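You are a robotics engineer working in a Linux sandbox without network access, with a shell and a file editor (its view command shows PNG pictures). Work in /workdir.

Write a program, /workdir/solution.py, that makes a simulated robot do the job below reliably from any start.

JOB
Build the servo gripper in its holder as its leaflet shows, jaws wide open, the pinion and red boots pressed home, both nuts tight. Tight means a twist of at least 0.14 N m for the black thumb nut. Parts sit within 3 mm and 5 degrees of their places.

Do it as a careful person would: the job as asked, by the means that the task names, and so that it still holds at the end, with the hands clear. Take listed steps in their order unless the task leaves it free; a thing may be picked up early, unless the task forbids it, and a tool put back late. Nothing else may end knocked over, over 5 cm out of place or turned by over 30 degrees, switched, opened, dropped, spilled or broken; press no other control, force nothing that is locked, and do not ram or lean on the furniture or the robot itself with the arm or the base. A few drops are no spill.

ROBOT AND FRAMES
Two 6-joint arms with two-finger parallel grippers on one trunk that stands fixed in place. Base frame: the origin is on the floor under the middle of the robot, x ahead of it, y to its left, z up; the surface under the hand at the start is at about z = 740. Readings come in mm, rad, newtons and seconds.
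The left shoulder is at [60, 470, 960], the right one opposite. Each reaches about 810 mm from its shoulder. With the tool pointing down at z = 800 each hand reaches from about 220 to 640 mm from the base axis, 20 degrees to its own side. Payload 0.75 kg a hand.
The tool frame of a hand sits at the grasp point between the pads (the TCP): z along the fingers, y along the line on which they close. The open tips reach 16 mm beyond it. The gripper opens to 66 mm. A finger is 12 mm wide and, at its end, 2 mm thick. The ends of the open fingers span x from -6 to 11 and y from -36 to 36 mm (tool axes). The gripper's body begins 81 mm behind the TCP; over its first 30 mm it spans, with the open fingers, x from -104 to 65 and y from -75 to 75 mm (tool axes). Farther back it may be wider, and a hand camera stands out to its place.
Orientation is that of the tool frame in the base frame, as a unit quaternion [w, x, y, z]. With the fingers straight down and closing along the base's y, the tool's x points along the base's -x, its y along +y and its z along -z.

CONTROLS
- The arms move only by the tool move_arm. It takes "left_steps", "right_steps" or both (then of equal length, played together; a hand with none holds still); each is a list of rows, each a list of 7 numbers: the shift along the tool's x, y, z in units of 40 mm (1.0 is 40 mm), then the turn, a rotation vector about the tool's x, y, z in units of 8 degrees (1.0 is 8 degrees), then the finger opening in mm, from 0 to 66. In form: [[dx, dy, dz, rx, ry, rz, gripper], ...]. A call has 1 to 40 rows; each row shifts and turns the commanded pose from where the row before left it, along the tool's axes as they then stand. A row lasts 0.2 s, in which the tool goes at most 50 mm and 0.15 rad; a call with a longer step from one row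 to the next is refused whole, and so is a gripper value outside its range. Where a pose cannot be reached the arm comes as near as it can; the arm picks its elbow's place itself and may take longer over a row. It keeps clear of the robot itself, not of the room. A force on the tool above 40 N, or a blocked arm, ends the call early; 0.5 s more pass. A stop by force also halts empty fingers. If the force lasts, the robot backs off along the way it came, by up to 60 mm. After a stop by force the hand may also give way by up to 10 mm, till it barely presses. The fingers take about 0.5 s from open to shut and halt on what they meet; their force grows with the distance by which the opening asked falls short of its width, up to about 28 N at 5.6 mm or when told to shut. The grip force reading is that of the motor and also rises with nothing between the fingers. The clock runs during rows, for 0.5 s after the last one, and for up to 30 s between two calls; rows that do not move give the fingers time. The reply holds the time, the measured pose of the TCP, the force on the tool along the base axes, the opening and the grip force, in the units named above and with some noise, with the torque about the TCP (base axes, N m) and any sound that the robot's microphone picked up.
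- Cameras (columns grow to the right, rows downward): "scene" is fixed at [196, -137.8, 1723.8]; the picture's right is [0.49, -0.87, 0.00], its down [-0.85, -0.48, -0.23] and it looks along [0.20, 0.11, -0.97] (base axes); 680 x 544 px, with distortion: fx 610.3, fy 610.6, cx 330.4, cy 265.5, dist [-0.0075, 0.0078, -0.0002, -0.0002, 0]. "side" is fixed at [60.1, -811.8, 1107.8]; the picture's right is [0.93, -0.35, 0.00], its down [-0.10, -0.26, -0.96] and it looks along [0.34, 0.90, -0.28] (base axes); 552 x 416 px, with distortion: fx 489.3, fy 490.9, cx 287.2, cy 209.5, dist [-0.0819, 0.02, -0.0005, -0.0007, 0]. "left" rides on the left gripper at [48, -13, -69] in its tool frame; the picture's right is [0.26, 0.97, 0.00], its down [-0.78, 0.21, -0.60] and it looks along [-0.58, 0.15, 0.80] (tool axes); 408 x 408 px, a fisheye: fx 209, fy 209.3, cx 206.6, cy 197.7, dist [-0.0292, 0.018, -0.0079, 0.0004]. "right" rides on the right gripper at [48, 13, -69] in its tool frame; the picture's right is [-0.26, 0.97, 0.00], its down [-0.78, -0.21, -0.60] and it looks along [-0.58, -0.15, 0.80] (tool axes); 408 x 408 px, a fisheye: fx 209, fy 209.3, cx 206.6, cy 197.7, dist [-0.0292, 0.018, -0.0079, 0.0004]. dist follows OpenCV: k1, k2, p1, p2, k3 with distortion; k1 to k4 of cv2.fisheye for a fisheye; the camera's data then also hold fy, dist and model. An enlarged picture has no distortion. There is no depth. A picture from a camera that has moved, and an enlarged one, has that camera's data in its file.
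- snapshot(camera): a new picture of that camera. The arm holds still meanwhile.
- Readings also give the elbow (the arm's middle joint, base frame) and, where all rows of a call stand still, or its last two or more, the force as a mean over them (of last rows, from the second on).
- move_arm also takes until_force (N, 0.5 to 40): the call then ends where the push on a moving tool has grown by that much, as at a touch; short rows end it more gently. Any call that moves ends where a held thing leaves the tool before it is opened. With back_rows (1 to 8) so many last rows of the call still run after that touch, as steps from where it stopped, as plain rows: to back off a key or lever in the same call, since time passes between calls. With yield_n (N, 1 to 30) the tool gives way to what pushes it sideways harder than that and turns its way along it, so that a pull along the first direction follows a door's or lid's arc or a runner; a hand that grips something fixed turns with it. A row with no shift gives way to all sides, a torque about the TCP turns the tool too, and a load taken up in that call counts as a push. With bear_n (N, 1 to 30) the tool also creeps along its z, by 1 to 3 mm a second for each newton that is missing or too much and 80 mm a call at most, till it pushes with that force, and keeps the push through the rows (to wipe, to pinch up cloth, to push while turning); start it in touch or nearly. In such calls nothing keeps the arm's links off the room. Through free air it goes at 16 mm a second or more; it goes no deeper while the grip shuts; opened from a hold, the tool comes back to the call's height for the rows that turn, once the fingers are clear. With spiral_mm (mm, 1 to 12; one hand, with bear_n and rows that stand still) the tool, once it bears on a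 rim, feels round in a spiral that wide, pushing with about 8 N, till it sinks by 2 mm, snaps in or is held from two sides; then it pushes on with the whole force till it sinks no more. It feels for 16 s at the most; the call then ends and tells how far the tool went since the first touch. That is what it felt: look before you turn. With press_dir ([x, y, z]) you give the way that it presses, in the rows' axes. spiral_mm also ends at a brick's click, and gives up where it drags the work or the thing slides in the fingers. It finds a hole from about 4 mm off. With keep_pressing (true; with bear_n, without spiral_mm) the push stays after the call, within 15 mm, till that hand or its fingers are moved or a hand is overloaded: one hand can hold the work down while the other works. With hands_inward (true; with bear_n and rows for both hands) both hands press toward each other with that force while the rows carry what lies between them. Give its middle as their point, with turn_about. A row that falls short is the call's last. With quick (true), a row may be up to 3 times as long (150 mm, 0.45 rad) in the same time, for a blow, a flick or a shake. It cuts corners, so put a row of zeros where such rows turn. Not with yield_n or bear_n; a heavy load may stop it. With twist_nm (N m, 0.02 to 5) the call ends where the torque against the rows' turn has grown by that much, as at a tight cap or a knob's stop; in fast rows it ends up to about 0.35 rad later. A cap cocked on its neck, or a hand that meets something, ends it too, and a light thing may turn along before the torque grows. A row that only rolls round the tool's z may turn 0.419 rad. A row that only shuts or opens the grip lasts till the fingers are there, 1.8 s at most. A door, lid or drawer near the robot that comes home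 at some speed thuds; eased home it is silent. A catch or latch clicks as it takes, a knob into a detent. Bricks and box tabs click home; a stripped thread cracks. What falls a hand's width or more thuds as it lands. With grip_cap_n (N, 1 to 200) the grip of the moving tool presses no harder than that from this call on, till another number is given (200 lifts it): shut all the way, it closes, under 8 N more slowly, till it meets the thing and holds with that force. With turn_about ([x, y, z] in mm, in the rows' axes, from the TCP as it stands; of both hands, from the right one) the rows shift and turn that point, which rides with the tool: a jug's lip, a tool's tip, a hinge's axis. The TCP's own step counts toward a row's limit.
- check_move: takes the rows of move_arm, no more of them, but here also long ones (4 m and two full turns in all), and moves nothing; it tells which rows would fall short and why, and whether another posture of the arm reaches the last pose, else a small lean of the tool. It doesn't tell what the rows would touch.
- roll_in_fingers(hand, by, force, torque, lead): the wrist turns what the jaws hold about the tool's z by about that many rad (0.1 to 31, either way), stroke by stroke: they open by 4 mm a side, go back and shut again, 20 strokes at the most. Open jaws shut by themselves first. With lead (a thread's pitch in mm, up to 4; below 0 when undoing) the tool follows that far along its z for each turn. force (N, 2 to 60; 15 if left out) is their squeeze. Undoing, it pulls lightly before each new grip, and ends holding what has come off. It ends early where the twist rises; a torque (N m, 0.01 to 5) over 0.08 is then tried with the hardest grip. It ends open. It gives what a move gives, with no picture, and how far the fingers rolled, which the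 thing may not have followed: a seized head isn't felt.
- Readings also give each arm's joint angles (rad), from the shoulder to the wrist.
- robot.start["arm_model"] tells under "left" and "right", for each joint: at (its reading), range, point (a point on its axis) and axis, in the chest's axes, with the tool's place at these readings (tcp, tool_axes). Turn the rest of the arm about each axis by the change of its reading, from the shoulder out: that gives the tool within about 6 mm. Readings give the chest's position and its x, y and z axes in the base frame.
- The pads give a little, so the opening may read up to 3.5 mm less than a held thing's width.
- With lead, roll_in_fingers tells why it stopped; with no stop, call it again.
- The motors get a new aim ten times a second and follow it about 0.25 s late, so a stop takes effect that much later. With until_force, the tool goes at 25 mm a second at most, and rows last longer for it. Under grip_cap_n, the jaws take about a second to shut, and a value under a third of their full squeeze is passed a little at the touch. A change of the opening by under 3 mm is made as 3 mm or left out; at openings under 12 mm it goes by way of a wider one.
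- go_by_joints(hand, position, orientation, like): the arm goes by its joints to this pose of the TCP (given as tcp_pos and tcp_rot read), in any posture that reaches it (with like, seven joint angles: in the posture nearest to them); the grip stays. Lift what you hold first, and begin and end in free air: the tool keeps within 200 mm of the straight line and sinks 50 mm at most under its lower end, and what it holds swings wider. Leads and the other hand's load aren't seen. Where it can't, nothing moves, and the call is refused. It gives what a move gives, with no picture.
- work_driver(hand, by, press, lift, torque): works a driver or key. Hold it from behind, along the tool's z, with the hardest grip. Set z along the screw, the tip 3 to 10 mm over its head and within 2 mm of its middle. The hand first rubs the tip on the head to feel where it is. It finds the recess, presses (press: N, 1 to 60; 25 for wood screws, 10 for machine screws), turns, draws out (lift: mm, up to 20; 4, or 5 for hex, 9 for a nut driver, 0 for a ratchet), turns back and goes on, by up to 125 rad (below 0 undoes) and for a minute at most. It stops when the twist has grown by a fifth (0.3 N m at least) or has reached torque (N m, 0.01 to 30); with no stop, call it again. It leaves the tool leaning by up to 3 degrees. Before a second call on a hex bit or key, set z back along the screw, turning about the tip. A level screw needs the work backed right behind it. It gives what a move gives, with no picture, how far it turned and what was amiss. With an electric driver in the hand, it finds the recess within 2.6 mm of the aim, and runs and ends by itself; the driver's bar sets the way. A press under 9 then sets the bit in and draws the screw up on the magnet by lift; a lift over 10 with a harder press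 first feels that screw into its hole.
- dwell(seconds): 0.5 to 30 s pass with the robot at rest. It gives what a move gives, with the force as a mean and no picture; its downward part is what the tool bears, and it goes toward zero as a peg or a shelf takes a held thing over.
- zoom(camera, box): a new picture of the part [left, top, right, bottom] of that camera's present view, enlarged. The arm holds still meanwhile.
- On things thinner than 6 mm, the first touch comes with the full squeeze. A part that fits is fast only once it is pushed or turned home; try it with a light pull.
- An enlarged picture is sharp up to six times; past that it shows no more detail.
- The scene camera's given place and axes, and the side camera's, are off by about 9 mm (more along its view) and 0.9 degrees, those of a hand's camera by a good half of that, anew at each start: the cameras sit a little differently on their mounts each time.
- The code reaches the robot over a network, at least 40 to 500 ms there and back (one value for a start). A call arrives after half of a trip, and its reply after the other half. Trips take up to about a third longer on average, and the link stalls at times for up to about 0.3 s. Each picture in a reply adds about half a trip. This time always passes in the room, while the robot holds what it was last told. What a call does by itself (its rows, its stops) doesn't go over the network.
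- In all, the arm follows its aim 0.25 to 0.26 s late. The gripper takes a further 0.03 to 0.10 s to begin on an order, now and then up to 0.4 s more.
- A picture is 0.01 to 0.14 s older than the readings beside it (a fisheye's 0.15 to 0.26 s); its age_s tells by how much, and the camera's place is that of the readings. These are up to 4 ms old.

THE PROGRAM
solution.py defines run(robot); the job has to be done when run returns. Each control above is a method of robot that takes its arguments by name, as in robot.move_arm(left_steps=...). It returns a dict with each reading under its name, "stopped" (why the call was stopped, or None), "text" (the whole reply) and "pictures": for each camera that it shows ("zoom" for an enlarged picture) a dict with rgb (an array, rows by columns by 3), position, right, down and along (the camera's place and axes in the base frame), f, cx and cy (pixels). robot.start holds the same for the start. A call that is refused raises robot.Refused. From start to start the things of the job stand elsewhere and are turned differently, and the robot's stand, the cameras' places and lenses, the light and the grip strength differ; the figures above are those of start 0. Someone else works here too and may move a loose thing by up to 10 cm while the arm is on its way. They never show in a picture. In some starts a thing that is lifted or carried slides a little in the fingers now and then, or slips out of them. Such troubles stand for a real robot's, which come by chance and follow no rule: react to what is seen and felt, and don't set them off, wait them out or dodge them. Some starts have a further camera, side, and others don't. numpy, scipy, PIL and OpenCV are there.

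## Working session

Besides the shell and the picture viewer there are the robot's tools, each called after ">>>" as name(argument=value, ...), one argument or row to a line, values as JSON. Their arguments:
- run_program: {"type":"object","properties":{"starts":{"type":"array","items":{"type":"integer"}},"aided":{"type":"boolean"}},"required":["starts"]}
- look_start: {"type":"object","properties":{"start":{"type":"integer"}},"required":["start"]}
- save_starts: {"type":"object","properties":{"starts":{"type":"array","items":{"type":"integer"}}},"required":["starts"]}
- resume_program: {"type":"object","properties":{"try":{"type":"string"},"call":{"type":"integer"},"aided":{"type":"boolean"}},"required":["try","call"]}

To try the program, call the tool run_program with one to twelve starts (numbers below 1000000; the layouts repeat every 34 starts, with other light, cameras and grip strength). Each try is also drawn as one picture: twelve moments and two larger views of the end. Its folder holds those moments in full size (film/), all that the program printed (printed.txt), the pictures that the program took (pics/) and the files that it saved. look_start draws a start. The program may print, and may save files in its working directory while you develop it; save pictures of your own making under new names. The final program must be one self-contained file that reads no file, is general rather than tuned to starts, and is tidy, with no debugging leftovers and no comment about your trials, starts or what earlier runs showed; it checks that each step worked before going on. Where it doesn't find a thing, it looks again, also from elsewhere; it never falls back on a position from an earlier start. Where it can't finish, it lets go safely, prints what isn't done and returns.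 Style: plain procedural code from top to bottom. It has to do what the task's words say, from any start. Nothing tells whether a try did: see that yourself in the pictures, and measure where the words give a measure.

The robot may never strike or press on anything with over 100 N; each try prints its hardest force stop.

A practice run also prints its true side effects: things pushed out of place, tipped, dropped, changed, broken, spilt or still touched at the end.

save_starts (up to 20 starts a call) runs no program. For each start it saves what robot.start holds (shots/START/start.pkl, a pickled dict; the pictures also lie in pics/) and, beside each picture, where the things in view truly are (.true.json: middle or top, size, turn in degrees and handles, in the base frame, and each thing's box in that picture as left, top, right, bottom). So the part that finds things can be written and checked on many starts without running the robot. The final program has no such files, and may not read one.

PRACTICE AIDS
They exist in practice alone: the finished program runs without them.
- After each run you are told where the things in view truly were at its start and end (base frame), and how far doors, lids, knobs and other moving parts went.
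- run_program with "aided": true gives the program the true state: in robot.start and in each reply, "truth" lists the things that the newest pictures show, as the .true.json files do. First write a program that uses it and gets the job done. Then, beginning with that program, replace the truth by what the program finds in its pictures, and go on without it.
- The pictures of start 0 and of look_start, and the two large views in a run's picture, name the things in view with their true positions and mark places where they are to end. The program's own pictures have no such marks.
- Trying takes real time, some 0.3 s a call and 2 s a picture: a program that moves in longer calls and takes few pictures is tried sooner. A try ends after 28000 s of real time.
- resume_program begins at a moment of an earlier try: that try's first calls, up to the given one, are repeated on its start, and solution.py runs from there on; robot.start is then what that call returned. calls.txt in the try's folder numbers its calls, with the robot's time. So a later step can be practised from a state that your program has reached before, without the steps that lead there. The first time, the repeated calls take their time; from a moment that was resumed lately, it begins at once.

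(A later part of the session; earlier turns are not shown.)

```bash
cd /workdir; cat src/e_arm.py src/f_calibration.py src/g_motion.py
```

```text
# ---------------------------------------------------------------------------
# The arm's kinematics. Six joint angles, from the shoulder to the wrist.
# ---------------------------------------------------------------------------

HANDS = ("left", "right")
UPPER_ARM, FOREARM, HAND_LENGTH, ELBOW_BEND = 305.9, 300.0, 199.7, 0.196


def about_z(angle):
    c, s = np.cos(angle), np.sin(angle)
    return np.array([[c, -s, 0], [s, c, 0], [0, 0, 1]])


def about_y(angle):
    c, s = np.cos(angle), np.sin(angle)
    return np.array([[c, 0, s], [0, 1, 0], [-s, 0, c]])


def arm_frames(arm, joints):
    """The tool's pose, and the axis of each joint with a point on it."""
    way, shoulder = arm["way"], arm["shoulder"]
    base = about_z(way * joints[0])
    elbow = shoulder + (base @ about_y(joints[1] + ELBOW_BEND))[:, 2] * UPPER_ARM
    fore = base @ about_y(joints[1] + joints[2])
    wrist = elbow + fore[:, 2] * FOREARM
    rolled = fore @ about_z(way * joints[3])
    pose = np.eye(4)
    pose[:3, :3] = rolled @ about_y(joints[4]) @ about_z(way * joints[5])
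    pose[:3, 3] = wrist + pose[:3, 2] * HAND_LENGTH
    axes = np.array([way * UP, base[:, 1], base[:, 1], way * fore[:, 2], rolled[:, 1], way * pose[:3, 2]])
    return pose, axes, np.array([shoulder, shoulder, elbow, wrist, wrist, wrist])


def tool_pose(arm, joints):
    return arm_frames(arm, joints)[0]


def jacobian(arm, joints):
    """Shift (mm) and turn (rad) of the tool, along the base axes, for each joint."""
    pose, axes, points = arm_frames(arm, joints)
    return np.vstack([np.cross(axes, pose[:3, 3] - points).T, axes.T])


def joints_for(arm, pose):
    """The elbow-up posture for a pose, or None where it is out of reach."""
    wrist = pose[:3, 3] - pose[:3, 2] * HAND_LENGTH - arm["shoulder"]
    reach = np.linalg.norm(wrist)
    if not 60 < reach < UPPER_ARM + FOREARM - 0.5:
        return None
    heading, slope = np.arctan2(wrist[1], wrist[0]), np.arccos(wrist[2] / reach)
    upper = slope - np.arccos((UPPER_ARM ** 2 + reach ** 2 - FOREARM ** 2) / (2 * UPPER_ARM * reach))
    fore = slope + np.arccos((FOREARM ** 2 + reach ** 2 - UPPER_ARM ** 2) / (2 * FOREARM * reach))
    rest = (about_z(heading) @ about_y(fore)).T @ pose[:3, :3]
    way = arm["way"]
    return np.array([way * heading, upper - ELBOW_BEND, fore - upper + ELBOW_BEND,
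                     way * np.arctan2(rest[1, 2], rest[0, 2]), np.arccos(np.clip(rest[2, 2], -1, 1)),
                     way * np.arctan2(rest[2, 1], -rest[2, 0])])


# ---------------------------------------------------------------------------
# Where everything truly is. One estimate holds the holder's place, each joint's
# offset and each camera's mounting; pictures of known shapes refine it.
# ---------------------------------------------------------------------------

UNKNOWNS = {"holder": slice(0, 4), "left joints": slice(4, 10), "right joints": slice(10, 16),
            "left": slice(16, 22), "right": slice(22, 28), "scene": slice(28, 34), "side": slice(34, 40)}
JOINT_OFFSETS = np.array([0.9, 0.4, 0.6, 2.2, 1.2, 3.0]) * DEG
ARM_PLAY = spread(0.35, 0.12)


def camera_pose(picture):
    pose = shift(picture["position"])
    left, _, right = np.linalg.svd(np.column_stack([picture["right"], picture["down"], picture["along"]]))
    pose[:3, :3] = left @ right
    return pose


def read_pose(reply, hand):
    w, *vector = unit(reply[hand + "_tcp_rot"])
    return shift(reply[hand + "_tcp_pos"]) @ turn(unit(vector) * 2 * np.arctan2(np.linalg.norm(vector), w))


def start_work(robot):
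    """Everything that the program keeps track of."""
    start = robot.start
    chest = np.array(start["chest position"])
    lenses = {name: {"pose": camera_pose(picture), "f": picture["f"], "fisheye": name in HANDS,
                     "centre": np.array([picture["cx"], picture["cy"]]), "size": picture["rgb"].shape[1::-1]}
              for name, picture in start["pictures"].items()}
    work = {"robot": robot, "lenses": lenses, "parts": [], "arms": {}, "touched": False, "estimate": np.zeros(40)}
    for hand, way in zip(HANDS, SIDES):
        model = start["arm_model"][hand]
        arm = {"hand": hand, "way": way, "shoulder": chest + model["point"][1],
               "limits": np.delete(model["range"], 2, axis=0), "grip": start[hand + "_opening"],
               "mount": inverse(read_pose(start, hand)) @ lenses[hand]["pose"], "slack": np.zeros(6),
               "holds": None, "calibrated": False}
        work["arms"][hand] = arm
        take_readings(arm, start)
    on_hand, fixed = np.diag(spread([3.5, 3.5, 8], 0.45)), np.diag(spread([6, 6, 14], 0.7))
    work["doubt"] = np.diag([900, 900, 900, 0.1, *JOINT_OFFSETS ** 2, *JOINT_OFFSETS ** 2,
                             *on_hand, *on_hand, *fixed, *fixed])
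    return work


def take_readings(arm, reply):
    """The pose reading is finer than the joint readings, except for its turn."""
    hand = arm["hand"]
    joints = np.delete(reply[hand + "_joint angles"], 2)
    error = to_six(read_pose(reply, hand) @ inverse(tool_pose(arm, joints)))
    error[:3] = reply[hand + "_tcp_pos"] - tool_pose(arm, joints)[:3, 3]
    scale = np.array([1, 1, 1, 80, 80, 80]) / 0.06
    slopes = jacobian(arm, joints) * scale[:, None]
    arm["joints"] = joints + np.linalg.solve(slopes.T @ slopes + np.eye(6) / 0.0006 ** 2, slopes.T @ (error * scale))
    arm["opening"] = reply[hand + "_opening"]
    arm["force"], arm["torque"] = np.array(reply[hand + "_wrist_force"]), np.array(reply[hand + "_torque"])


def known(work, name, estimate=None):
    return (work["estimate"] if estimate is None else estimate)[UNKNOWNS[name]]


def holder_pose(work, estimate=None):
    x, y, z, yaw = known(work, "holder", estimate)
    return shift(x, y, z) @ turn_z(yaw)


def table_height(work):
    return known(work, "holder")[2]


def true_joints(work, arm):
    return arm["joints"] + known(work, arm["hand"] + " joints")


def true_tool(work, arm):
    return tool_pose(arm, true_joints(work, arm))


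def true_mount(work, arm, estimate=None):
    return arm["mount"] @ from_six(known(work, arm["hand"], estimate))


def true_camera(work, view, estimate=None):
    """The true pose of the camera that took a view."""
    name = view["camera"]
    if name not in HANDS:
        return view["pose"] @ from_six(known(work, name, estimate))
    arm = work["arms"][name]
    return tool_pose(arm, view["joints"] + known(work, name + " joints", estimate)) @ true_mount(work, arm, estimate)


def take_view(work, camera, points=None, margin=8.0):
    """An enlarged picture that holds the given points of the room, or all that the camera sees."""
    lens, arm = work["lenses"][camera], work["arms"].get(camera)
    view = {"camera": camera, "pose": lens["pose"], "joints": arm["joints"] if arm else None}
    border = 60 if arm else 0
    low, high = np.array([border, border]), np.array(lens["size"]) - border
    if points is not None:
        points = apply(inverse(true_camera(work, view)), points)
        sideways = np.linalg.norm(points[:, :2], axis=1, keepdims=True) + 1e-9
        angle = np.arctan2(sideways, points[:, 2:])
        pixels = points[:, :2] / sideways * lens["f"] * (angle if arm else np.tan(np.minimum(angle, 1.4)))
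        pixels = np.clip(pixels + lens["centre"], low, high)
        half = np.maximum(np.ptp(pixels, axis=0) / 2 + margin * lens["f"] / np.linalg.norm(points, axis=1).mean(), 34)
        middle = np.clip((pixels.min(axis=0) + pixels.max(axis=0)) / 2, low + 34, high - 34)
        low, high = np.maximum(middle - half, low), np.minimum(middle + half, high)
    picture = work["robot"].zoom(camera=camera, box=[int(v) for v in (*low, *high)])["pictures"]["zoom"]
    view.update(make_view(picture), pose=camera_pose(picture))
    if arm:
        joints = joints_for(arm, view["pose"] @ inverse(arm["mount"]))
        if joints is not None and np.abs(joints - arm["joints"]).max() < 0.05:
            view["joints"] = joints
    return view


def placed(pose, bodies):
    return [(shape, pose @ own) for shape, own in bodies]


def refine(work, view, bodies, pose_for, play, screens=(), least=0.4):
    """Fit bodies whose pose before the camera follows from the estimate, and learn from the fit."""
    estimate, doubt = work["estimate"], work["doubt"]
    pose = pose_for(estimate)
    back = inverse(pose)
    slopes = np.column_stack([to_six(back @ pose_for(estimate + step)) / 1e-4 for step in np.eye(len(estimate)) * 1e-4])
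    expected = slopes @ doubt @ slopes.T + play
    starts, sizes, axes = [np.eye(4)], *np.linalg.eigh(expected * np.outer(*[[1, 1, 1, 60, 60, 60]] * 2))
    for size, axis in zip(sizes, axes.T):
        for sign in SIDES * int(size > 4):
            starts.append(pose @ from_six(sign * 1.2 * np.sqrt(size) * axis / [1, 1, 1, 60, 60, 60]) @ back)
    radius = 2.5 * np.sqrt(np.trace(expected[:3, :3]))
    fit = locate(view, placed(pose, bodies), pose, expected, screens, starts, radius, keep=min(4, len(starts) // 2))
    surprise = fit["six"] @ np.linalg.solve(expected, fit["six"])
    fit["good"] = fit["found"] > least and fit["count"] > 40 and surprise < 45
    note("refine", view["camera"], "found %.2f n %d surprise %.1f" % (fit["found"], fit["count"], surprise), six(from_six(fit["six"])))  #D
    sketch(view, "refine", placed(fit["motion"] @ pose, bodies), screens)  #D
    if fit["good"]:
        gain, information = doubt @ slopes.T, fit["information"]
        work["estimate"] = estimate + gain @ np.linalg.solve(expected, fit["six"])
        doubt = doubt - gain @ information @ np.linalg.solve(np.eye(6) + expected @ information, gain.T)
        work["doubt"] = (doubt + doubt.T) / 2
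    return fit


def hand_screens(work, view, load=True):
    """The fingers, and what they hold, in the frame of their own camera."""
    arm = work["arms"].get(view["camera"])
    if arm is None:
        return []
    tool = inverse(true_mount(work, arm))
    screens = finger_bodies(tool, arm["opening"])
    if load and arm["holds"]:
        screens.append((SHAPES[arm["holds"]["kind"]], tool @ arm["in hand"]))
    return screens


def look_at_fingers(work, arm):
    """Learn how the hand's camera sits, from the open fingers."""
    bodies = finger_bodies(np.eye(4), arm["opening"])
    tips = [[x, side * 45, z] for side in SIDES for x, z in ((12, 16), (-8, -8))]
    view = take_view(work, arm["hand"], apply(true_tool(work, arm), tips), margin=10)
    return refine(work, view, bodies, lambda estimate: inverse(true_mount(work, arm, estimate)),
                  spread(0.4, 0.3))["good"]


def built_bodies(work, but=None):
    """The holder, the housing and the parts that are built in, in the housing's frame."""
    return [(SHAPES["holder"], np.eye(4)), (SHAPES["housing"], np.eye(4))] + [
        (SHAPES[part["kind"]], part["seat"]) for part in work["parts"] if part["state"] == "built" and part is not but]


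def loose_bodies(work, but=None):
    return [(SHAPES[part["kind"]], part["pose"]) for part in work["parts"]
            if part["state"] == "loose" and part["pose"] is not None and part is not but]


def housing_touched(work):
    """The housing may have slid in its holder."""
    work["touched"] = True
    work["doubt"][UNKNOWNS["holder"], UNKNOWNS["holder"]] += np.diag([0.8, 0.8, 0.0, 0.8 * DEG]) ** 2


def look_at_housing(work, camera):
    """Refine the estimate by a picture of the housing and of what is rigid with it."""
    rigid = ["housing", "plate", "cover"] + ([] if work["touched"] else ["holder"])
    is_rigid = [any(shape is SHAPES[kind] for kind in rigid) for shape, _ in built_bodies(work)]
    bodies = list(itertools.compress(built_bodies(work), is_rigid))
    others = list(itertools.compress(built_bodies(work), np.logical_not(is_rigid)))
    unsure = np.diag(work["doubt"])[UNKNOWNS["holder"]][0] > 25
    unsure |= camera in HANDS and np.diag(work["doubt"])[UNKNOWNS[camera + " joints"]].max() > DEG ** 2
    corners = np.vstack([apply(holder_pose(work) @ pose, shape["corners"]) for shape, pose in bodies])
    view = take_view(work, camera, corners, 25 if unsure else 4)
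    screens = placed(inverse(true_camera(work, view)), placed(holder_pose(work), others) + loose_bodies(work))
    return refine(work, view, bodies,
                  lambda estimate: inverse(true_camera(work, view, estimate)) @ holder_pose(work, estimate),
                  ARM_PLAY, screens + hand_screens(work, view))


# ---------------------------------------------------------------------------
# Moving. A joint stands still until its command leads it by the friction band,
# so each command is sent that far ahead, in the direction that the joint goes.
# ---------------------------------------------------------------------------

FRICTION_BAND = np.array([0.002, 0.0165, 0.006, 0.003, 0.004, 0.003])
STIFFNESS = np.array([75, 245, 225, 60, 70, 10]) * 1000.0
LANDING_SCATTER = np.array([0.0008, 0.001, 0.004, 0.002, 0.0015, 0.002])
SAFE_REACH = 592.0
WIDE_OPEN = 66.0
ROW_UNITS = np.array([40, 40, 40, 8 * DEG, 8 * DEG, 8 * DEG])


def point_slopes(arm, joints, point):
    """The Jacobian for a point that rides with the tool."""
    slopes = jacobian(arm, joints)
    slopes[:3] += np.cross(slopes[3:].T, tool_pose(arm, joints)[:3, :3] @ point).T
    return slopes


def pressing_lead(arm, newtons, point=TIP):
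    """How far each command has to lead its joint for the point to press straight down."""
    return -newtons * point_slopes(arm, arm["joints"], point)[2] / STIFFNESS


def send(work, arm, commands, grip, **options):
    """Play joint commands, one to a row. Gives why it stopped, or None.

    Rows are relative, so the arm's slack (how far its command leads it) is kept count of.
    """
    before = arm["joints"]
    poses = [tool_pose(arm, joints) for joints in [before + arm["slack"], *commands]]
    rows = []
    for start, end, opening in zip(poses, poses[1:], np.broadcast_to(grip, len(commands))):
        step = to_six(inverse(start) @ end)
        count = int(max(np.linalg.norm(step[:3]) / 48, np.linalg.norm(step[3:]) / 0.14)) + 1
        stages = [between(start, end, share) for share in np.linspace(0, 1, count + 1)]
        rows += [[*map(float, to_six(inverse(a) @ b) / ROW_UNITS), float(np.clip(opening, 0, WIDE_OPEN))]
                 for a, b in zip(stages, stages[1:])]
    for first in range(0, len(rows), 40):
        reply = work["robot"].move_arm(**{arm["hand"] + "_steps": rows[first:first + 40]}, **options)
        for each in work["arms"].values():
            take_readings(each, reply)
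        if reply["stopped"]:
            break
    arm["grip"], arm["slack"] = rows[-1][6], commands[-1] - arm["joints"]
    if reply["stopped"] or "bear_n" in options:
        arm["slack"] = pressing_lead(arm, max(arm["force"][2], 0))
    if arm["force"][2] < 9:
        arm["slack"] = np.clip(arm["slack"], -FRICTION_BAND, FRICTION_BAND)
    return reply["stopped"]


def leads_for(arm, path):
    """For each step of a path in joint angles, the lead that overcomes the friction."""
    lead, leads = np.clip(arm["slack"], -FRICTION_BAND, FRICTION_BAND), []
    for row in range(1, len(path)):
        ahead = path[min(row + 1, len(path) - 1)] - path[row - 1]
        lead = np.where(np.abs(ahead) > 0.0003, np.sign(ahead) * FRICTION_BAND, lead)
        leads.append(lead)
    return np.array(leads)


def follow(work, arm, path, grip=None, **options):
    """Go through true joint angles, one to a row."""
    path = np.vstack([arm["joints"], np.array(path) - known(work, arm["hand"] + " joints")])
    leads = leads_for(arm, path)
    stopped = send(work, arm, path[1:] + leads, arm["grip"] if grip is None else grip, **options)
    if not stopped and arm["force"][2] < 6.5:
        trust = np.clip(np.abs(arm["joints"] - path[0]) / 0.012, 0, 0.6) + 0.4 * (np.abs(path[-1] - path[0]).max() > 0.25)
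        arm["slack"] += trust * (leads[-1] - arm["slack"])
    return stopped


def paced(arm, joints_at, pace, least=1):
    """Joint angles along a way that runs from 0 to 1, at no more than pace mm a row, eased at both ends."""
    shares = np.linspace(0, 1, 25)
    joints = np.unwrap([joints_at(share) for share in shares], axis=0)
    poses = [tool_pose(arm, q) for q in joints]
    steps = np.array([to_six(inverse(a) @ b) for a, b in zip(poses, poses[1:])])
    effort = np.max([np.linalg.norm(steps[:, :3], axis=1) / pace,
                     np.linalg.norm(steps[:, 3:], axis=1) / min(0.115, pace / 150),
                     np.abs(np.diff(joints, axis=0)).max(axis=1) / 0.2], axis=0)
    effort = np.concatenate([[0], np.cumsum(effort + 1e-9)])
    speeds = np.ones(max(least, int(np.ceil(effort[-1] + (1 if effort[-1] > 3 else 0)))))
    speeds[[0, -1]] = 0.5 if effort[-1] > 3 else 1
    along = np.interp(np.cumsum(speeds) / speeds.sum() * effort[-1], effort, shares)
    return np.column_stack([np.interp(along, shares, column) for column in joints.T])


def within_reach(arm, pose, reach=SAFE_REACH):
    """The pose, drawn level toward the shoulder as far as the reach needs."""
    wrist = pose[:3, 3] - pose[:3, 2] * HAND_LENGTH - arm["shoulder"]
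    excess = np.hypot(*wrist[:2]) - np.sqrt(max(reach ** 2 - wrist[2] ** 2, 1))
    return shift(-max(excess, 0) * unit(wrist * [1, 1, 0])) @ pose


def reachable_joints(arm, pose):
    return joints_for(arm, within_reach(arm, pose, UPPER_ARM + FOREARM - 3))


def straight(arm, start, end, pace):
    return paced(arm, lambda share: reachable_joints(arm, between(start, end, share)), pace)


def glide(work, arm, pose, pace=12.0, **options):
    """Straight to a true pose of the tool."""
    return follow(work, arm, straight(arm, true_tool(work, arm), pose, pace), **options)


def miss(work, arm, pose, point=None):
    """How far the point (by default between the fingertips) and the tool's turn are from the pose."""
    tool, point = true_tool(work, arm), TIP if point is None else point
    return apply(pose, point) - apply(tool, point), to_six(pose @ inverse(tool))[3:]


def nudge(work, arm, pose, point=TIP, pace=5.0, grip=None):
    """A short move. Each joint that moves lands a little off, so those that can be spared stay put."""
    joints, scale = true_joints(work, arm), 1 / np.array([0.4, 0.4, 1.0, 0.7 * DEG, 0.7 * DEG, 0.4 * DEG])
    offset, angle = miss(work, arm, pose, point)
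    slopes, wanted = point_slopes(arm, joints, point) * scale[:, None], np.concatenate([offset, angle]) * scale
    choices = []
    for moving in itertools.product((0, 1), repeat=6):
        free = slopes * moving
        step = np.linalg.solve(free.T @ free + 900 * np.eye(6), free.T @ wanted)
        scatter = LANDING_SCATTER * np.where(step * arm["slack"] > 0, 1.0, 1.5) * np.linalg.norm(free, axis=0)
        choices.append((np.sum((slopes @ step - wanted) ** 2) + np.sum(scatter ** 2), step))
    step = min(choices, key=lambda choice: choice[0])[1]
    if np.abs(step).max() > 0.06:
        return glide(work, arm, pose, pace, grip=grip)
    count = int(np.linalg.norm(offset) / pace) + 1
    return follow(work, arm, [joints + step * (row + 1) / count for row in range(count)], grip)


def sink(work, arm, pose, heights, point=TIP, grip=None):
    """Down to heights over a pose, stage by stage. Tells whether each stage was reached."""
    for height in heights:
        stopped = nudge(work, arm, lifted(pose, height), point, grip=grip)
        offset, angle = miss(work, arm, lifted(pose, height), point)
        note("sink", height, offset.round(1), (angle / DEG).round(1), arm["force"].round())  #D
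        if stopped or arm["force"][2] > 9:
            return False
    return offset[2] > -2


def set_grip(work, arm, opening, rows=1, **options):
    send(work, arm, [arm["joints"] + arm["slack"]] * rows, opening, **options)
    return arm["opening"]


def press_down(work, arm, forces, point=TIP):
    """Press straight down where the hand is, with each of these forces in turn."""
    for newtons in forces:
        lead = pressing_lead(arm, newtons, point)
        end = arm["joints"] + lead + np.sign(lead) * FRICTION_BAND * [0, 1, 0, 0, 0, 0]
        start = arm["joints"] + arm["slack"]
        if send(work, arm, [(start + end) / 2, end, end], arm["grip"]):
            break


def ease_off(work, arm):
    """Take back whatever push the hand has, without moving it."""
    send(work, arm, [arm["joints"] + arm["slack"] * share for share in (0.5, 0)], arm["grip"])


def lowest_point(arm, pose):
    points = [HAND_POINTS, finger_points(arm["opening"])[::7]]
    if arm["holds"]:
        points.append(apply(arm["in hand"], SHAPES[arm["holds"]["kind"]]["corners"]))
    return (np.vstack(points) @ pose[2, :3]).min() + pose[2, 3]


def travel_height(work):
    tops = [apply(pose, shape["corners"])[:, 2].max() for shape, pose in built_bodies(work)]
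    return table_height(work) + max(tops) + 18


def at_travel_height(work, arm, pose):
    return within_reach(arm, lifted(pose, max(0.0, travel_height(work) - lowest_point(arm, pose))))


def rise(work, arm):
    """Straight up till hand and load clear everything on the table."""
    for _ in range(3):
        start = true_tool(work, arm)
        if lowest_point(arm, start) > travel_height(work) - 7:
            break
        glide(work, arm, at_travel_height(work, arm, start), 18.0)


def travel(work, arm, pose, grip=None):
    """Up, over by the joints, and down to the pose."""
    rise(work, arm)
    first, last = at_travel_height(work, arm, true_tool(work, arm)), at_travel_height(work, arm, pose)
    begin, end = reachable_joints(arm, first), reachable_joints(arm, last)
    begin[5] += 2 * np.pi * np.round((true_joints(work, arm)[5] - begin[5]) / (2 * np.pi))

    def over(share):
        joints = begin + share * (end - begin)
        raised_joints = reachable_joints(arm, at_travel_height(work, arm, tool_pose(arm, joints)))
        return joints + wrap(raised_joints - joints)

    legs = [paced(arm, over, 38.0)]
    if np.linalg.norm(last[:3, 3] - pose[:3, 3]) > 1:
        legs.append(straight(arm, last, pose, 18.0))
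    return follow(work, arm, np.vstack(legs), grip)


def tool_along(heading, lean, flipped=False):
    """The tool pointing down, leaning toward the heading; flipped, its camera is on the upper side."""
    return turn_z(heading) @ turn_y(np.pi - lean) @ turn_z(np.pi * flipped)


def park(work, arm):
    """Out of the way of the other arm and of the scene camera."""
    place = arm["shoulder"] + [235, 0, 70]
    pose = shift(place) @ tool_along(0, 0)
    if np.linalg.norm(true_tool(work, arm)[:3, 3] - place) > 40:
        travel(work, arm, pose, None if arm["holds"] else WIDE_OPEN)


def make_room(work, arm):
    for other in work["arms"].values():
        if other is not arm:
            park(work, other)
```

```bash
cd /workdir; cat src/h_planning.py src/j_handling.py src/k_steps.py
```

```text
# ---------------------------------------------------------------------------
# Planning: which hand takes a part, and how, so that it can also build it in
# ---------------------------------------------------------------------------

# For each kind: the turns about its z that leave it the same, and how far above its seat it first meets something.
SYMMETRY = {"servo": 1, "plate": 2, "pinion": 24, "rack": 1, "cover": 2, "nut": 24, "boot": 2}
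ENTRY = {"servo": 25.5, "plate": 28.0, "pinion": 4.5, "rack": 9.0, "cover": 16.0, "nut": 8.0, "boot": 20.5}

APPROACH_GAP, RELEASE_GAP, DETOUR_COST = 6.0, 3.0, 5.0

# Where the fingertips may take a part: x, y, the z of their lowest corner, the heading across
# the closing line, the width, and a cost.
HOLDS = {
    "servo": [(x, 0, 25, 0, 20, 0.02 * abs(x)) for x in (-8, 0, 10)] + [(0, 0, 30, 90, 40, 2.0)],
    "plate": [(x, 0, 6.2, 0, 49.2, 0.03 * x) for x in (15, 21, 30)],
    "pinion": [(0, 0, 15, 0, 12, 0)],
    "rack": [(0, 0, 23, 0, 16, 0), (0, 0, 23, 90, 12, 0.2)],
    "cover": [(0, y, 2.2, 90, 36, 0.03 * y) for y in (0, 12, 20, 27)],
    "nut": [(0, 0, 7, 0, 21.4, 0)],
    "boot": [(0, 0, 9, 0, 22.8, 0)],
}


def grasps_for(kind):
    """Poses of the tool in the part's frame, each with the width that it grips and a cost."""
    grasps = []
    for x, y, z, heading, width, cost in HOLDS[kind]:
        for lean in np.arange(0 if SYMMETRY[kind] > 2 else -70, 71, 5) * DEG:
            place = shift(x, y, z + np.cos(lean) + 5.1 * abs(np.sin(lean)))
            for flipped in (False, True):
                pose = place @ tool_along(heading * DEG, lean, flipped) @ shift(-TIP)
                grasps.append({"pose": pose, "width": width, "cost": cost + (lean / 0.7) ** 2})
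    return grasps


def posture_cost(arm, pose, lenient=False):
    """How near a pose takes the arm to its limits; infinite beyond them."""
    joints = joints_for(arm, pose)
    if joints is None:
        return np.inf
    reach = np.linalg.norm(pose[:3, 3] - pose[:3, 2] * HAND_LENGTH - arm["shoulder"])
    room = np.minimum(joints - arm["limits"][:, 0], arm["limits"][:, 1] - joints).min()
    if room < 0.03 or not lenient and (reach > SAFE_REACH + 2 or room < 0.16 or joints[4] < 0.28 or abs(joints[3]) > 1.8):
        return np.inf
    return (max(reach - 550, 0) / 28) ** 2 + (max(0.6 - joints[4], 0) / 0.3) ** 2 + (max(0.45 - room, 0) / 0.25) ** 2


def obstacles(work, but=None):
    """Everything that stands on the table, as bodies in the room."""
    return placed(holder_pose(work), built_bodies(work)) + loose_bodies(work, but) + work["fixtures"]


def clearance(bodies, points, enough):
    """The least distance of the points from the bodies, up to what is enough."""
    least = enough
    for shape, pose in bodies:
        own = (points - pose[:3, 3]) @ pose[:3, :3]
        near = np.all((own > shape["low"] - enough) & (own < shape["high"] + enough), axis=1)
        if near.any():
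            least = min(least, depth_outside(shape["solids"], own[near]).min())
    return least


def swept(points, heights):
    return np.vstack([points + height * UP for height in heights])


def crowding_cost(work, bodies, own, pose, opening):
    """How near the hand comes to things on its way down to the pose; infinite where it would touch."""
    hand, fingers = apply(pose, HAND_POINTS), apply(pose, finger_points(opening))
    over_table = hand[:, 2].min() - table_height(work)
    if over_table < 12 or fingers[:, 2].min() < table_height(work) + 0.5:
        return np.inf
    hand_room = clearance(bodies + [own], swept(hand, (0, 30)), 25)
    finger_room = clearance(bodies, swept(fingers, (0, 10, 25)), 5)
    if hand_room < 9 or finger_room < 0.9 or clearance([own], swept(fingers, (0, 10, 25)), 2) < 1.2:
        return np.inf
    return ((25 - hand_room) / 12) ** 2 + ((5 - finger_room) / 3.5) ** 2 + (max(60 - over_table, 0) / 35) ** 2


def best_hold(work, arm, kind, pose, grasp, bodies, gap, lenient=False):
    """The cheapest way to hold a part at a pose by a grasp: its cost, and the pose as it is then turned.

    Lenient, it gives the least bad one where a planned hold has just ceased to work.
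    """
    turned = [pose @ turn_z(2 * np.pi * k / SYMMETRY[kind]) for k in range(SYMMETRY[kind])]
    costs = [posture_cost(arm, each @ grasp["pose"], lenient) for each in turned]
    best = (np.inf, pose)
    for k in np.argsort(costs):
        if costs[k] >= best[0]:
            break
        crowding = crowding_cost(work, bodies, (SHAPES[kind], pose), turned[k] @ grasp["pose"], grasp["width"] + 2 * gap)
        cost = costs[k] + (min(crowding, 30) if lenient else crowding)
        best = (cost, turned[k]) if cost < best[0] else best
    return best


def holds_at(work, part, pose, gap):
    """All pairs of arm and grasp that work with the part at a pose, the cheapest first."""
    bodies, found = obstacles(work, but=part), []
    for arm in work["arms"].values():
        for grasp in grasps_for(part["kind"]):
            cost = best_hold(work, arm, part["kind"], pose, grasp, bodies, gap)[0] + grasp["cost"]
            if cost < np.inf:
                found.append((cost, arm, grasp))
    return sorted(found, key=lambda hold: hold[0])


def best_of(work, part, holds, pose, gap, bodies, limit=np.inf):
    """Of holds that work elsewhere, the one that is cheapest when it also has to work at this pose."""
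    best = (limit, None, None)
    for cost, arm, grasp in holds:
        if cost >= best[0]:
            break
        cost += best_hold(work, arm, part["kind"], pose, grasp, bodies, gap)[0]
        best = (cost, arm, grasp) if cost < best[0] else best
    return best


def free_spots(work, part):
    """Poses of the part, lying as it does, on free patches of the mat."""
    shape, bodies = SHAPES[part["kind"]], obstacles(work, but=part)
    middle = apply(part["pose"], (shape["low"] + shape["high"]) / 2) * [1, 1, 0]
    radius = np.linalg.norm((apply(part["pose"], shape["corners"]) - middle)[:, :2], axis=1).max()
    spots = []
    for x, y in work["mat"]:
        column = np.array([[x, y, table_height(work) + z] for z in (3, 12)])
        room = clearance(bodies, column, radius + 35) - radius
        if room > 14 and mat_room(work, x, y) > radius + 8:
            spots.append((-min(room, 35) + 0.08 * np.hypot(x - 340, y), x, y))
    chosen = []
    for _, x, y in sorted(spots):
        if len(chosen) < 14 and all(np.hypot(x - a, y - b) > 55 for a, b in chosen):
            chosen.append((x, y))
    return [shift(x, y, 0) @ turn_z(angle) @ shift(-middle) @ part["pose"]
            for x, y in chosen for angle in np.arange(1 if SYMMETRY[part["kind"]] > 2 else 12) * 30 * DEG]


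def plan(work, part, seat):
    """Arm and grasp, and the spot where the part has to be set down first (None: straight to its seat)."""
    bodies = obstacles(work, but=part)
    at_seat = holds_at(work, part, seat, RELEASE_GAP)
    if not at_seat:
        return None
    direct, arm, grasp = best_of(work, part, at_seat, part["pose"], APPROACH_GAP, bodies)
    best = (direct, arm, grasp, None)
    if direct > at_seat[0][0] + DETOUR_COST:
        at_part = holds_at(work, part, part["pose"], APPROACH_GAP)
        for spot in free_spots(work, part) if at_part else []:
            spent = DETOUR_COST / 2 + best_of(work, part, at_seat[:40], spot, APPROACH_GAP, bodies,
                                              best[0] - DETOUR_COST / 2 - at_part[0][0] / 2)[0]
            cost, arm, grasp = best_of(work, part, at_part[:40], spot, APPROACH_GAP, bodies, 2 * (best[0] - spent))
            if arm is not None and spent + cost / 2 < best[0] - 1e-6:
                best = (spent + cost / 2, arm, grasp, spot)
    note("plan", part["kind"], "seat %.1f direct %.1f best %.1f" % (at_seat[0][0], direct, best[0]), best[1] and best[1]["hand"], best[2] and describe(best[2]), None if best[3] is None else best[3][:2, 3].round())  #D
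    return best[1:] if best[1] is not None else None


# ---------------------------------------------------------------------------
# Looking at parts, taking them, and setting them down
# ---------------------------------------------------------------------------

LOOK_HEIGHT = 45.0

# Views of the holder that show up an arm's offsets: lean, swing and roll of the tool in degrees, and distance.
CALIBRATION_VIEWS = [(10, 0, 0, 125), (20, 35, 60, 105), (40, 20, 140, 115), (15, -20, 20, 90),
                     (25, -35, -65, 110), (35, -10, -140, 90)]


def viewing_pose(work, arm, target, lean, swing, roll, distance):
    """A pose in free air with the target ahead of the fingers; it leans as much more as the reach needs."""
    heading = np.arctan2(*(target - arm["shoulder"])[1::-1])
    for more in range(0, 60, 5):
        pose = tool_along(heading + swing * DEG * (1 - more / 80), (lean + more) * DEG) @ turn_z(roll * DEG)
        pose = shift(target) @ pose @ shift(15, 0, -distance)
        pose = lifted(pose, max(0.0, travel_height(work) + 12 - lowest_point(arm, pose)))
        if posture_cost(arm, pose) < 3:
            return pose
    return None


def calibrate(work, arm):
    """Learn the offsets of an arm's joints and camera. Tells whether enough views were good."""
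    make_room(work, arm)
    good, fingers = 0, False
    for angles in CALIBRATION_VIEWS:
        pose = viewing_pose(work, arm, apply(holder_pose(work), [0, 0, 35]), *angles)
        if pose is None:
            continue
        travel(work, arm, pose, WIDE_OPEN)
        note("cal miss", miss(work, arm, pose)[0].round(1), (arm["slack"] * 1000).round())  #D
        fingers = fingers or look_at_fingers(work, arm)
        good += look_at_housing(work, arm["hand"])["good"]
    note("calibrated", arm["hand"], good, known(work, "holder"), known(work, arm["hand"] + " joints") / DEG, six(from_six(known(work, arm["hand"]))))  #D
    arm["calibrated"] = fingers and good >= 3
    return arm["calibrated"]


def middle_of(part):
    shape = SHAPES[part["kind"]]
    return apply(part["pose"], (shape["low"] + shape["high"]) / 2)


def resting(work, kind, pose):
    """The pose, moved up or down onto the table."""
    return lifted(pose, table_height(work) - apply(pose, SHAPES[kind]["corners"])[:, 2].min())


def about(pivot, motion):
    return pivot @ motion @ inverse(pivot)


def look_at_part(work, camera, part, mm, degrees):
    """Find a loose part about where it is thought to lie. Gives how far it was from there, or None."""
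    shape = SHAPES[part["kind"]]
    part["pose"] = resting(work, part["kind"], part["pose"])
    view = take_view(work, camera, apply(part["pose"], shape["corners"]), 4 + 2 * mm)
    to_camera, middle = inverse(true_camera(work, view)), shift(middle_of(part))
    screens = hand_screens(work, view) + placed(to_camera, obstacles(work, but=part))
    starts = [about(to_camera @ middle, turn_z(k * degrees * DEG)) for k in (0, -1, 1)]
    fit = locate(view, [(shape, to_camera @ part["pose"])], to_camera @ middle,
                 spread([mm, mm, 0.6], [0.4, 0.4, degrees]), screens, starts, 2.5 * mm)
    note("part", part["kind"], camera, "found %.2f n %d" % (fit["found"], fit["count"]), six(from_six(fit["six"])))  #D
    sketch(view, "part", [(shape, fit["motion"] @ to_camera @ part["pose"])], screens)  #D
    if fit["found"] < 0.35 or fit["count"] < 25:
        return None
    part["pose"] = about(middle, from_six(fit["six"] * [1, 1, 0, 0, 0, 1])) @ part["pose"]
    return np.hypot(*fit["six"][:2]) + abs(fit["six"][5]) * 20


def look_in_hand(work, arm, mm, degrees):
    """Find how the part sits in the fingers. Gives how far it was from where it was thought, or None."""
    shape = SHAPES[arm["holds"]["kind"]]
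    view = take_view(work, arm["hand"], apply(true_tool(work, arm) @ arm["in hand"], shape["corners"]), 3 + 2 * mm)
    tool, screens = inverse(true_mount(work, arm)), hand_screens(work, view, load=False)
    pivot = tool @ shift(TIP)
    starts = [about(pivot, turn_y(k * degrees * DEG)) for k in (0, -1, 1)]
    fit = locate(view, [(shape, tool @ arm["in hand"])], pivot,
                 spread([mm, 0.8, mm], [1.0, degrees, 1.0]), screens, starts, 2.5 * mm)
    note("in hand", "found %.2f n %d" % (fit["found"], fit["count"]), six(from_six(fit["six"])))  #D
    sketch(view, "in hand", [(shape, fit["motion"] @ tool @ arm["in hand"])], screens)  #D
    if fit["found"] < 0.3 or fit["count"] < 20:
        return None
    arm["in hand"] = about(shift(TIP), from_six(fit["six"])) @ arm["in hand"]
    return np.linalg.norm(fit["six"] * [1, 1, 1, 20, 20, 20])


def grasp_pose(work, arm, part, grasp):
    """Where the tool has to be for the grasp, or None if it does not work there."""
    cost, pose = best_hold(work, arm, part["kind"], part["pose"], grasp, obstacles(work, but=part), APPROACH_GAP)
    if cost == np.inf:
        return None
    part["pose"] = pose
    return pose @ grasp["pose"]


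def pick_up(work, arm, part, grasp):
    """Take a loose part and lift it off the table. Tells whether the hand holds it."""
    make_room(work, arm)
    pose = grasp_pose(work, arm, part, grasp)
    travel(work, arm, lifted(pose, LOOK_HEIGHT), WIDE_OPEN)
    off = look_at_part(work, arm["hand"], part, 5, 8)
    if off is not None and off > 2:
        off = look_at_part(work, arm["hand"], part, 1.5, 3)
    pose = None if off is None else grasp_pose(work, arm, part, grasp)
    if pose is None:
        return False
    opening = min(grasp["width"] + 2 * APPROACH_GAP, WIDE_OPEN)
    glide(work, arm, lifted(pose, 24), 6.0, grip=opening)
    if not sink(work, arm, pose, (14, 5, 0)):
        return False
    look_at_part(work, arm["hand"], part, 1.5, 3)
    width = set_grip(work, arm, 0, 2)
    note("gripped", width, grasp["width"], truth(part["kind"]))  #D
    if not -4.5 < width - grasp["width"] < 1.5:
        set_grip(work, arm, opening)
        return False
    slip = to_six(inverse(true_tool(work, arm) @ shift(TIP)) @ part["pose"] @ grasp["pose"] @ shift(TIP))
    note("slip", six(from_six(slip)))  #D
    arm.update(holds=part, width=width, grasp=grasp)
    part["state"] = "held"
    arm["in hand"] = about(shift(TIP), from_six(slip * [1, 0, 1, 0, 1, 0])) @ inverse(grasp["pose"])
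    glide(work, arm, lifted(true_tool(work, arm), 25), 6.0)
    return look_in_hand(work, arm, 1.0, 1.5) is not None


def carrying_to(arm, pose):
    """Where the tool has to be for the held part to have this pose."""
    return pose @ inverse(arm["in hand"])


def let_go(work, arm):
    """Open the fingers a little and draw them off upward."""
    ease_off(work, arm)
    start = true_tool(work, arm)
    set_grip(work, arm, min(arm["width"] + 2 * RELEASE_GAP + 2.5, WIDE_OPEN))
    note("opened", miss(work, arm, start)[0].round(1), arm["force"].round())  #D
    arm["holds"] = None
    nudge(work, arm, lifted(start, 8))
    note("drawn off", miss(work, arm, lifted(start, 8))[0].round(1), arm["force"].round())  #D
    glide(work, arm, within_reach(arm, lifted(start, 40)), 8.0)


def set_down(work, arm, spot):
    """Stand the held part on the table."""
    part = arm["holds"]
    spot = turned_to_suit(work, arm, spot)
    travel(work, arm, lifted(carrying_to(arm, spot), 25))
    look_in_hand(work, arm, 2.5, 4)
    sink(work, arm, carrying_to(arm, spot), (12, 4, -2.5))
    let_go(work, arm)
    part.update(state="loose", pose=spot)


def turned_to_suit(work, arm, pose):
    """The pose for the held part, turned as its symmetry allows and as the grasp was planned for."""
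    return best_hold(work, arm, arm["holds"]["kind"], pose, arm["grasp"], obstacles(work), RELEASE_GAP, lenient=True)[1]


# ---------------------------------------------------------------------------
# Building in
# ---------------------------------------------------------------------------

SEATS = [("servo", shift(10, 0, 7.7)), ("plate", shift(0, 0, 45)), ("pinion", shift(0, 0, 45.5)),
         ("rack", shift(39.6, 0, 49)), ("rack", turn_z(np.pi) @ shift(39.6, 0, 49)), ("cover", shift(0, 0, 57)),
         ("nut", shift(0, STUD_Y, 65)), ("nut", shift(0, -STUD_Y, 65)),
         ("boot", shift(39.6, 0, 78.6)), ("boot", shift(-39.6, 0, 78.6))]


def over_seat(work, arm, seat, height):
    return carrying_to(arm, lifted(holder_pose(work) @ seat, height))


def seat_miss(work, arm, seat):
    """How the held part lies against its seat, along the holder's axes."""
    pose = inverse(holder_pose(work)) @ true_tool(work, arm) @ arm["in hand"]
    return np.concatenate([pose[:3, 3] - seat[:3, 3], to_six(pose @ inverse(seat))[3:]])


def bring_over(work, arm, seat):
    """Bring the held part close over its seat. Gives the seat, turned as the hand needs it."""
    kind = arm["holds"]["kind"]
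    seat = inverse(holder_pose(work)) @ turned_to_suit(work, arm, holder_pose(work) @ seat)
    travel(work, arm, over_seat(work, arm, seat, ENTRY[kind] + 22))
    look_in_hand(work, arm, 2.5, 4)
    look_at_housing(work, arm["hand"])
    sink(work, arm, over_seat(work, arm, seat, ENTRY[kind]), (11,), arm["in hand"][:3, 3])
    look_in_hand(work, arm, 0.6, 1)
    look_at_housing(work, arm["hand"])
    return seat


def lower_in(work, arm, seat):
    kind, point = arm["holds"]["kind"], arm["in hand"][:3, 3]
    for _ in range(3):
        sink(work, arm, over_seat(work, arm, seat, ENTRY[kind]), (6, 2), point)
        off = seat_miss(work, arm, seat)
        if np.hypot(*off[:2]) < 0.7 and abs(off[5]) < 0.6 * DEG:
            break
        nudge(work, arm, over_seat(work, arm, seat, ENTRY[kind] + 11), point)
    peek(work, "over")  #D
    housing_touched(work)
    if not sink(work, arm, over_seat(work, arm, seat, 0), np.arange(ENTRY[kind] - 4, -3, -6), point):
        peek(work, "blocked")  #D
        tool = true_tool(work, arm)
        set_grip(work, arm, 0, 3, bear_n=5, spiral_mm=3, press_dir=list(tool[:3, :3].T @ -UP))
        note("spiralled", six(from_six(seat_miss(work, arm, seat))), arm["force"])  #D
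    sink(work, arm, over_seat(work, arm, seat, 0), (-3,), point)
    note("lowered", six(from_six(seat_miss(work, arm, seat))), arm["force"])  #D
    return seat_miss(work, arm, seat)[2] < 1.5


def fetch(work, part, seat):
    """Get the part into a hand that can build it in. Gives the arm, or None."""
    for _ in range(5):
        choice = plan(work, part, holder_pose(work) @ seat)
        if choice is None:
            return None
        arm, grasp, spot = choice
        if not arm["calibrated"]:
            calibrate(work, arm)
        elif pick_up(work, arm, part, grasp):
            if spot is None:
                return arm
            set_down(work, arm, spot)
    return None
```

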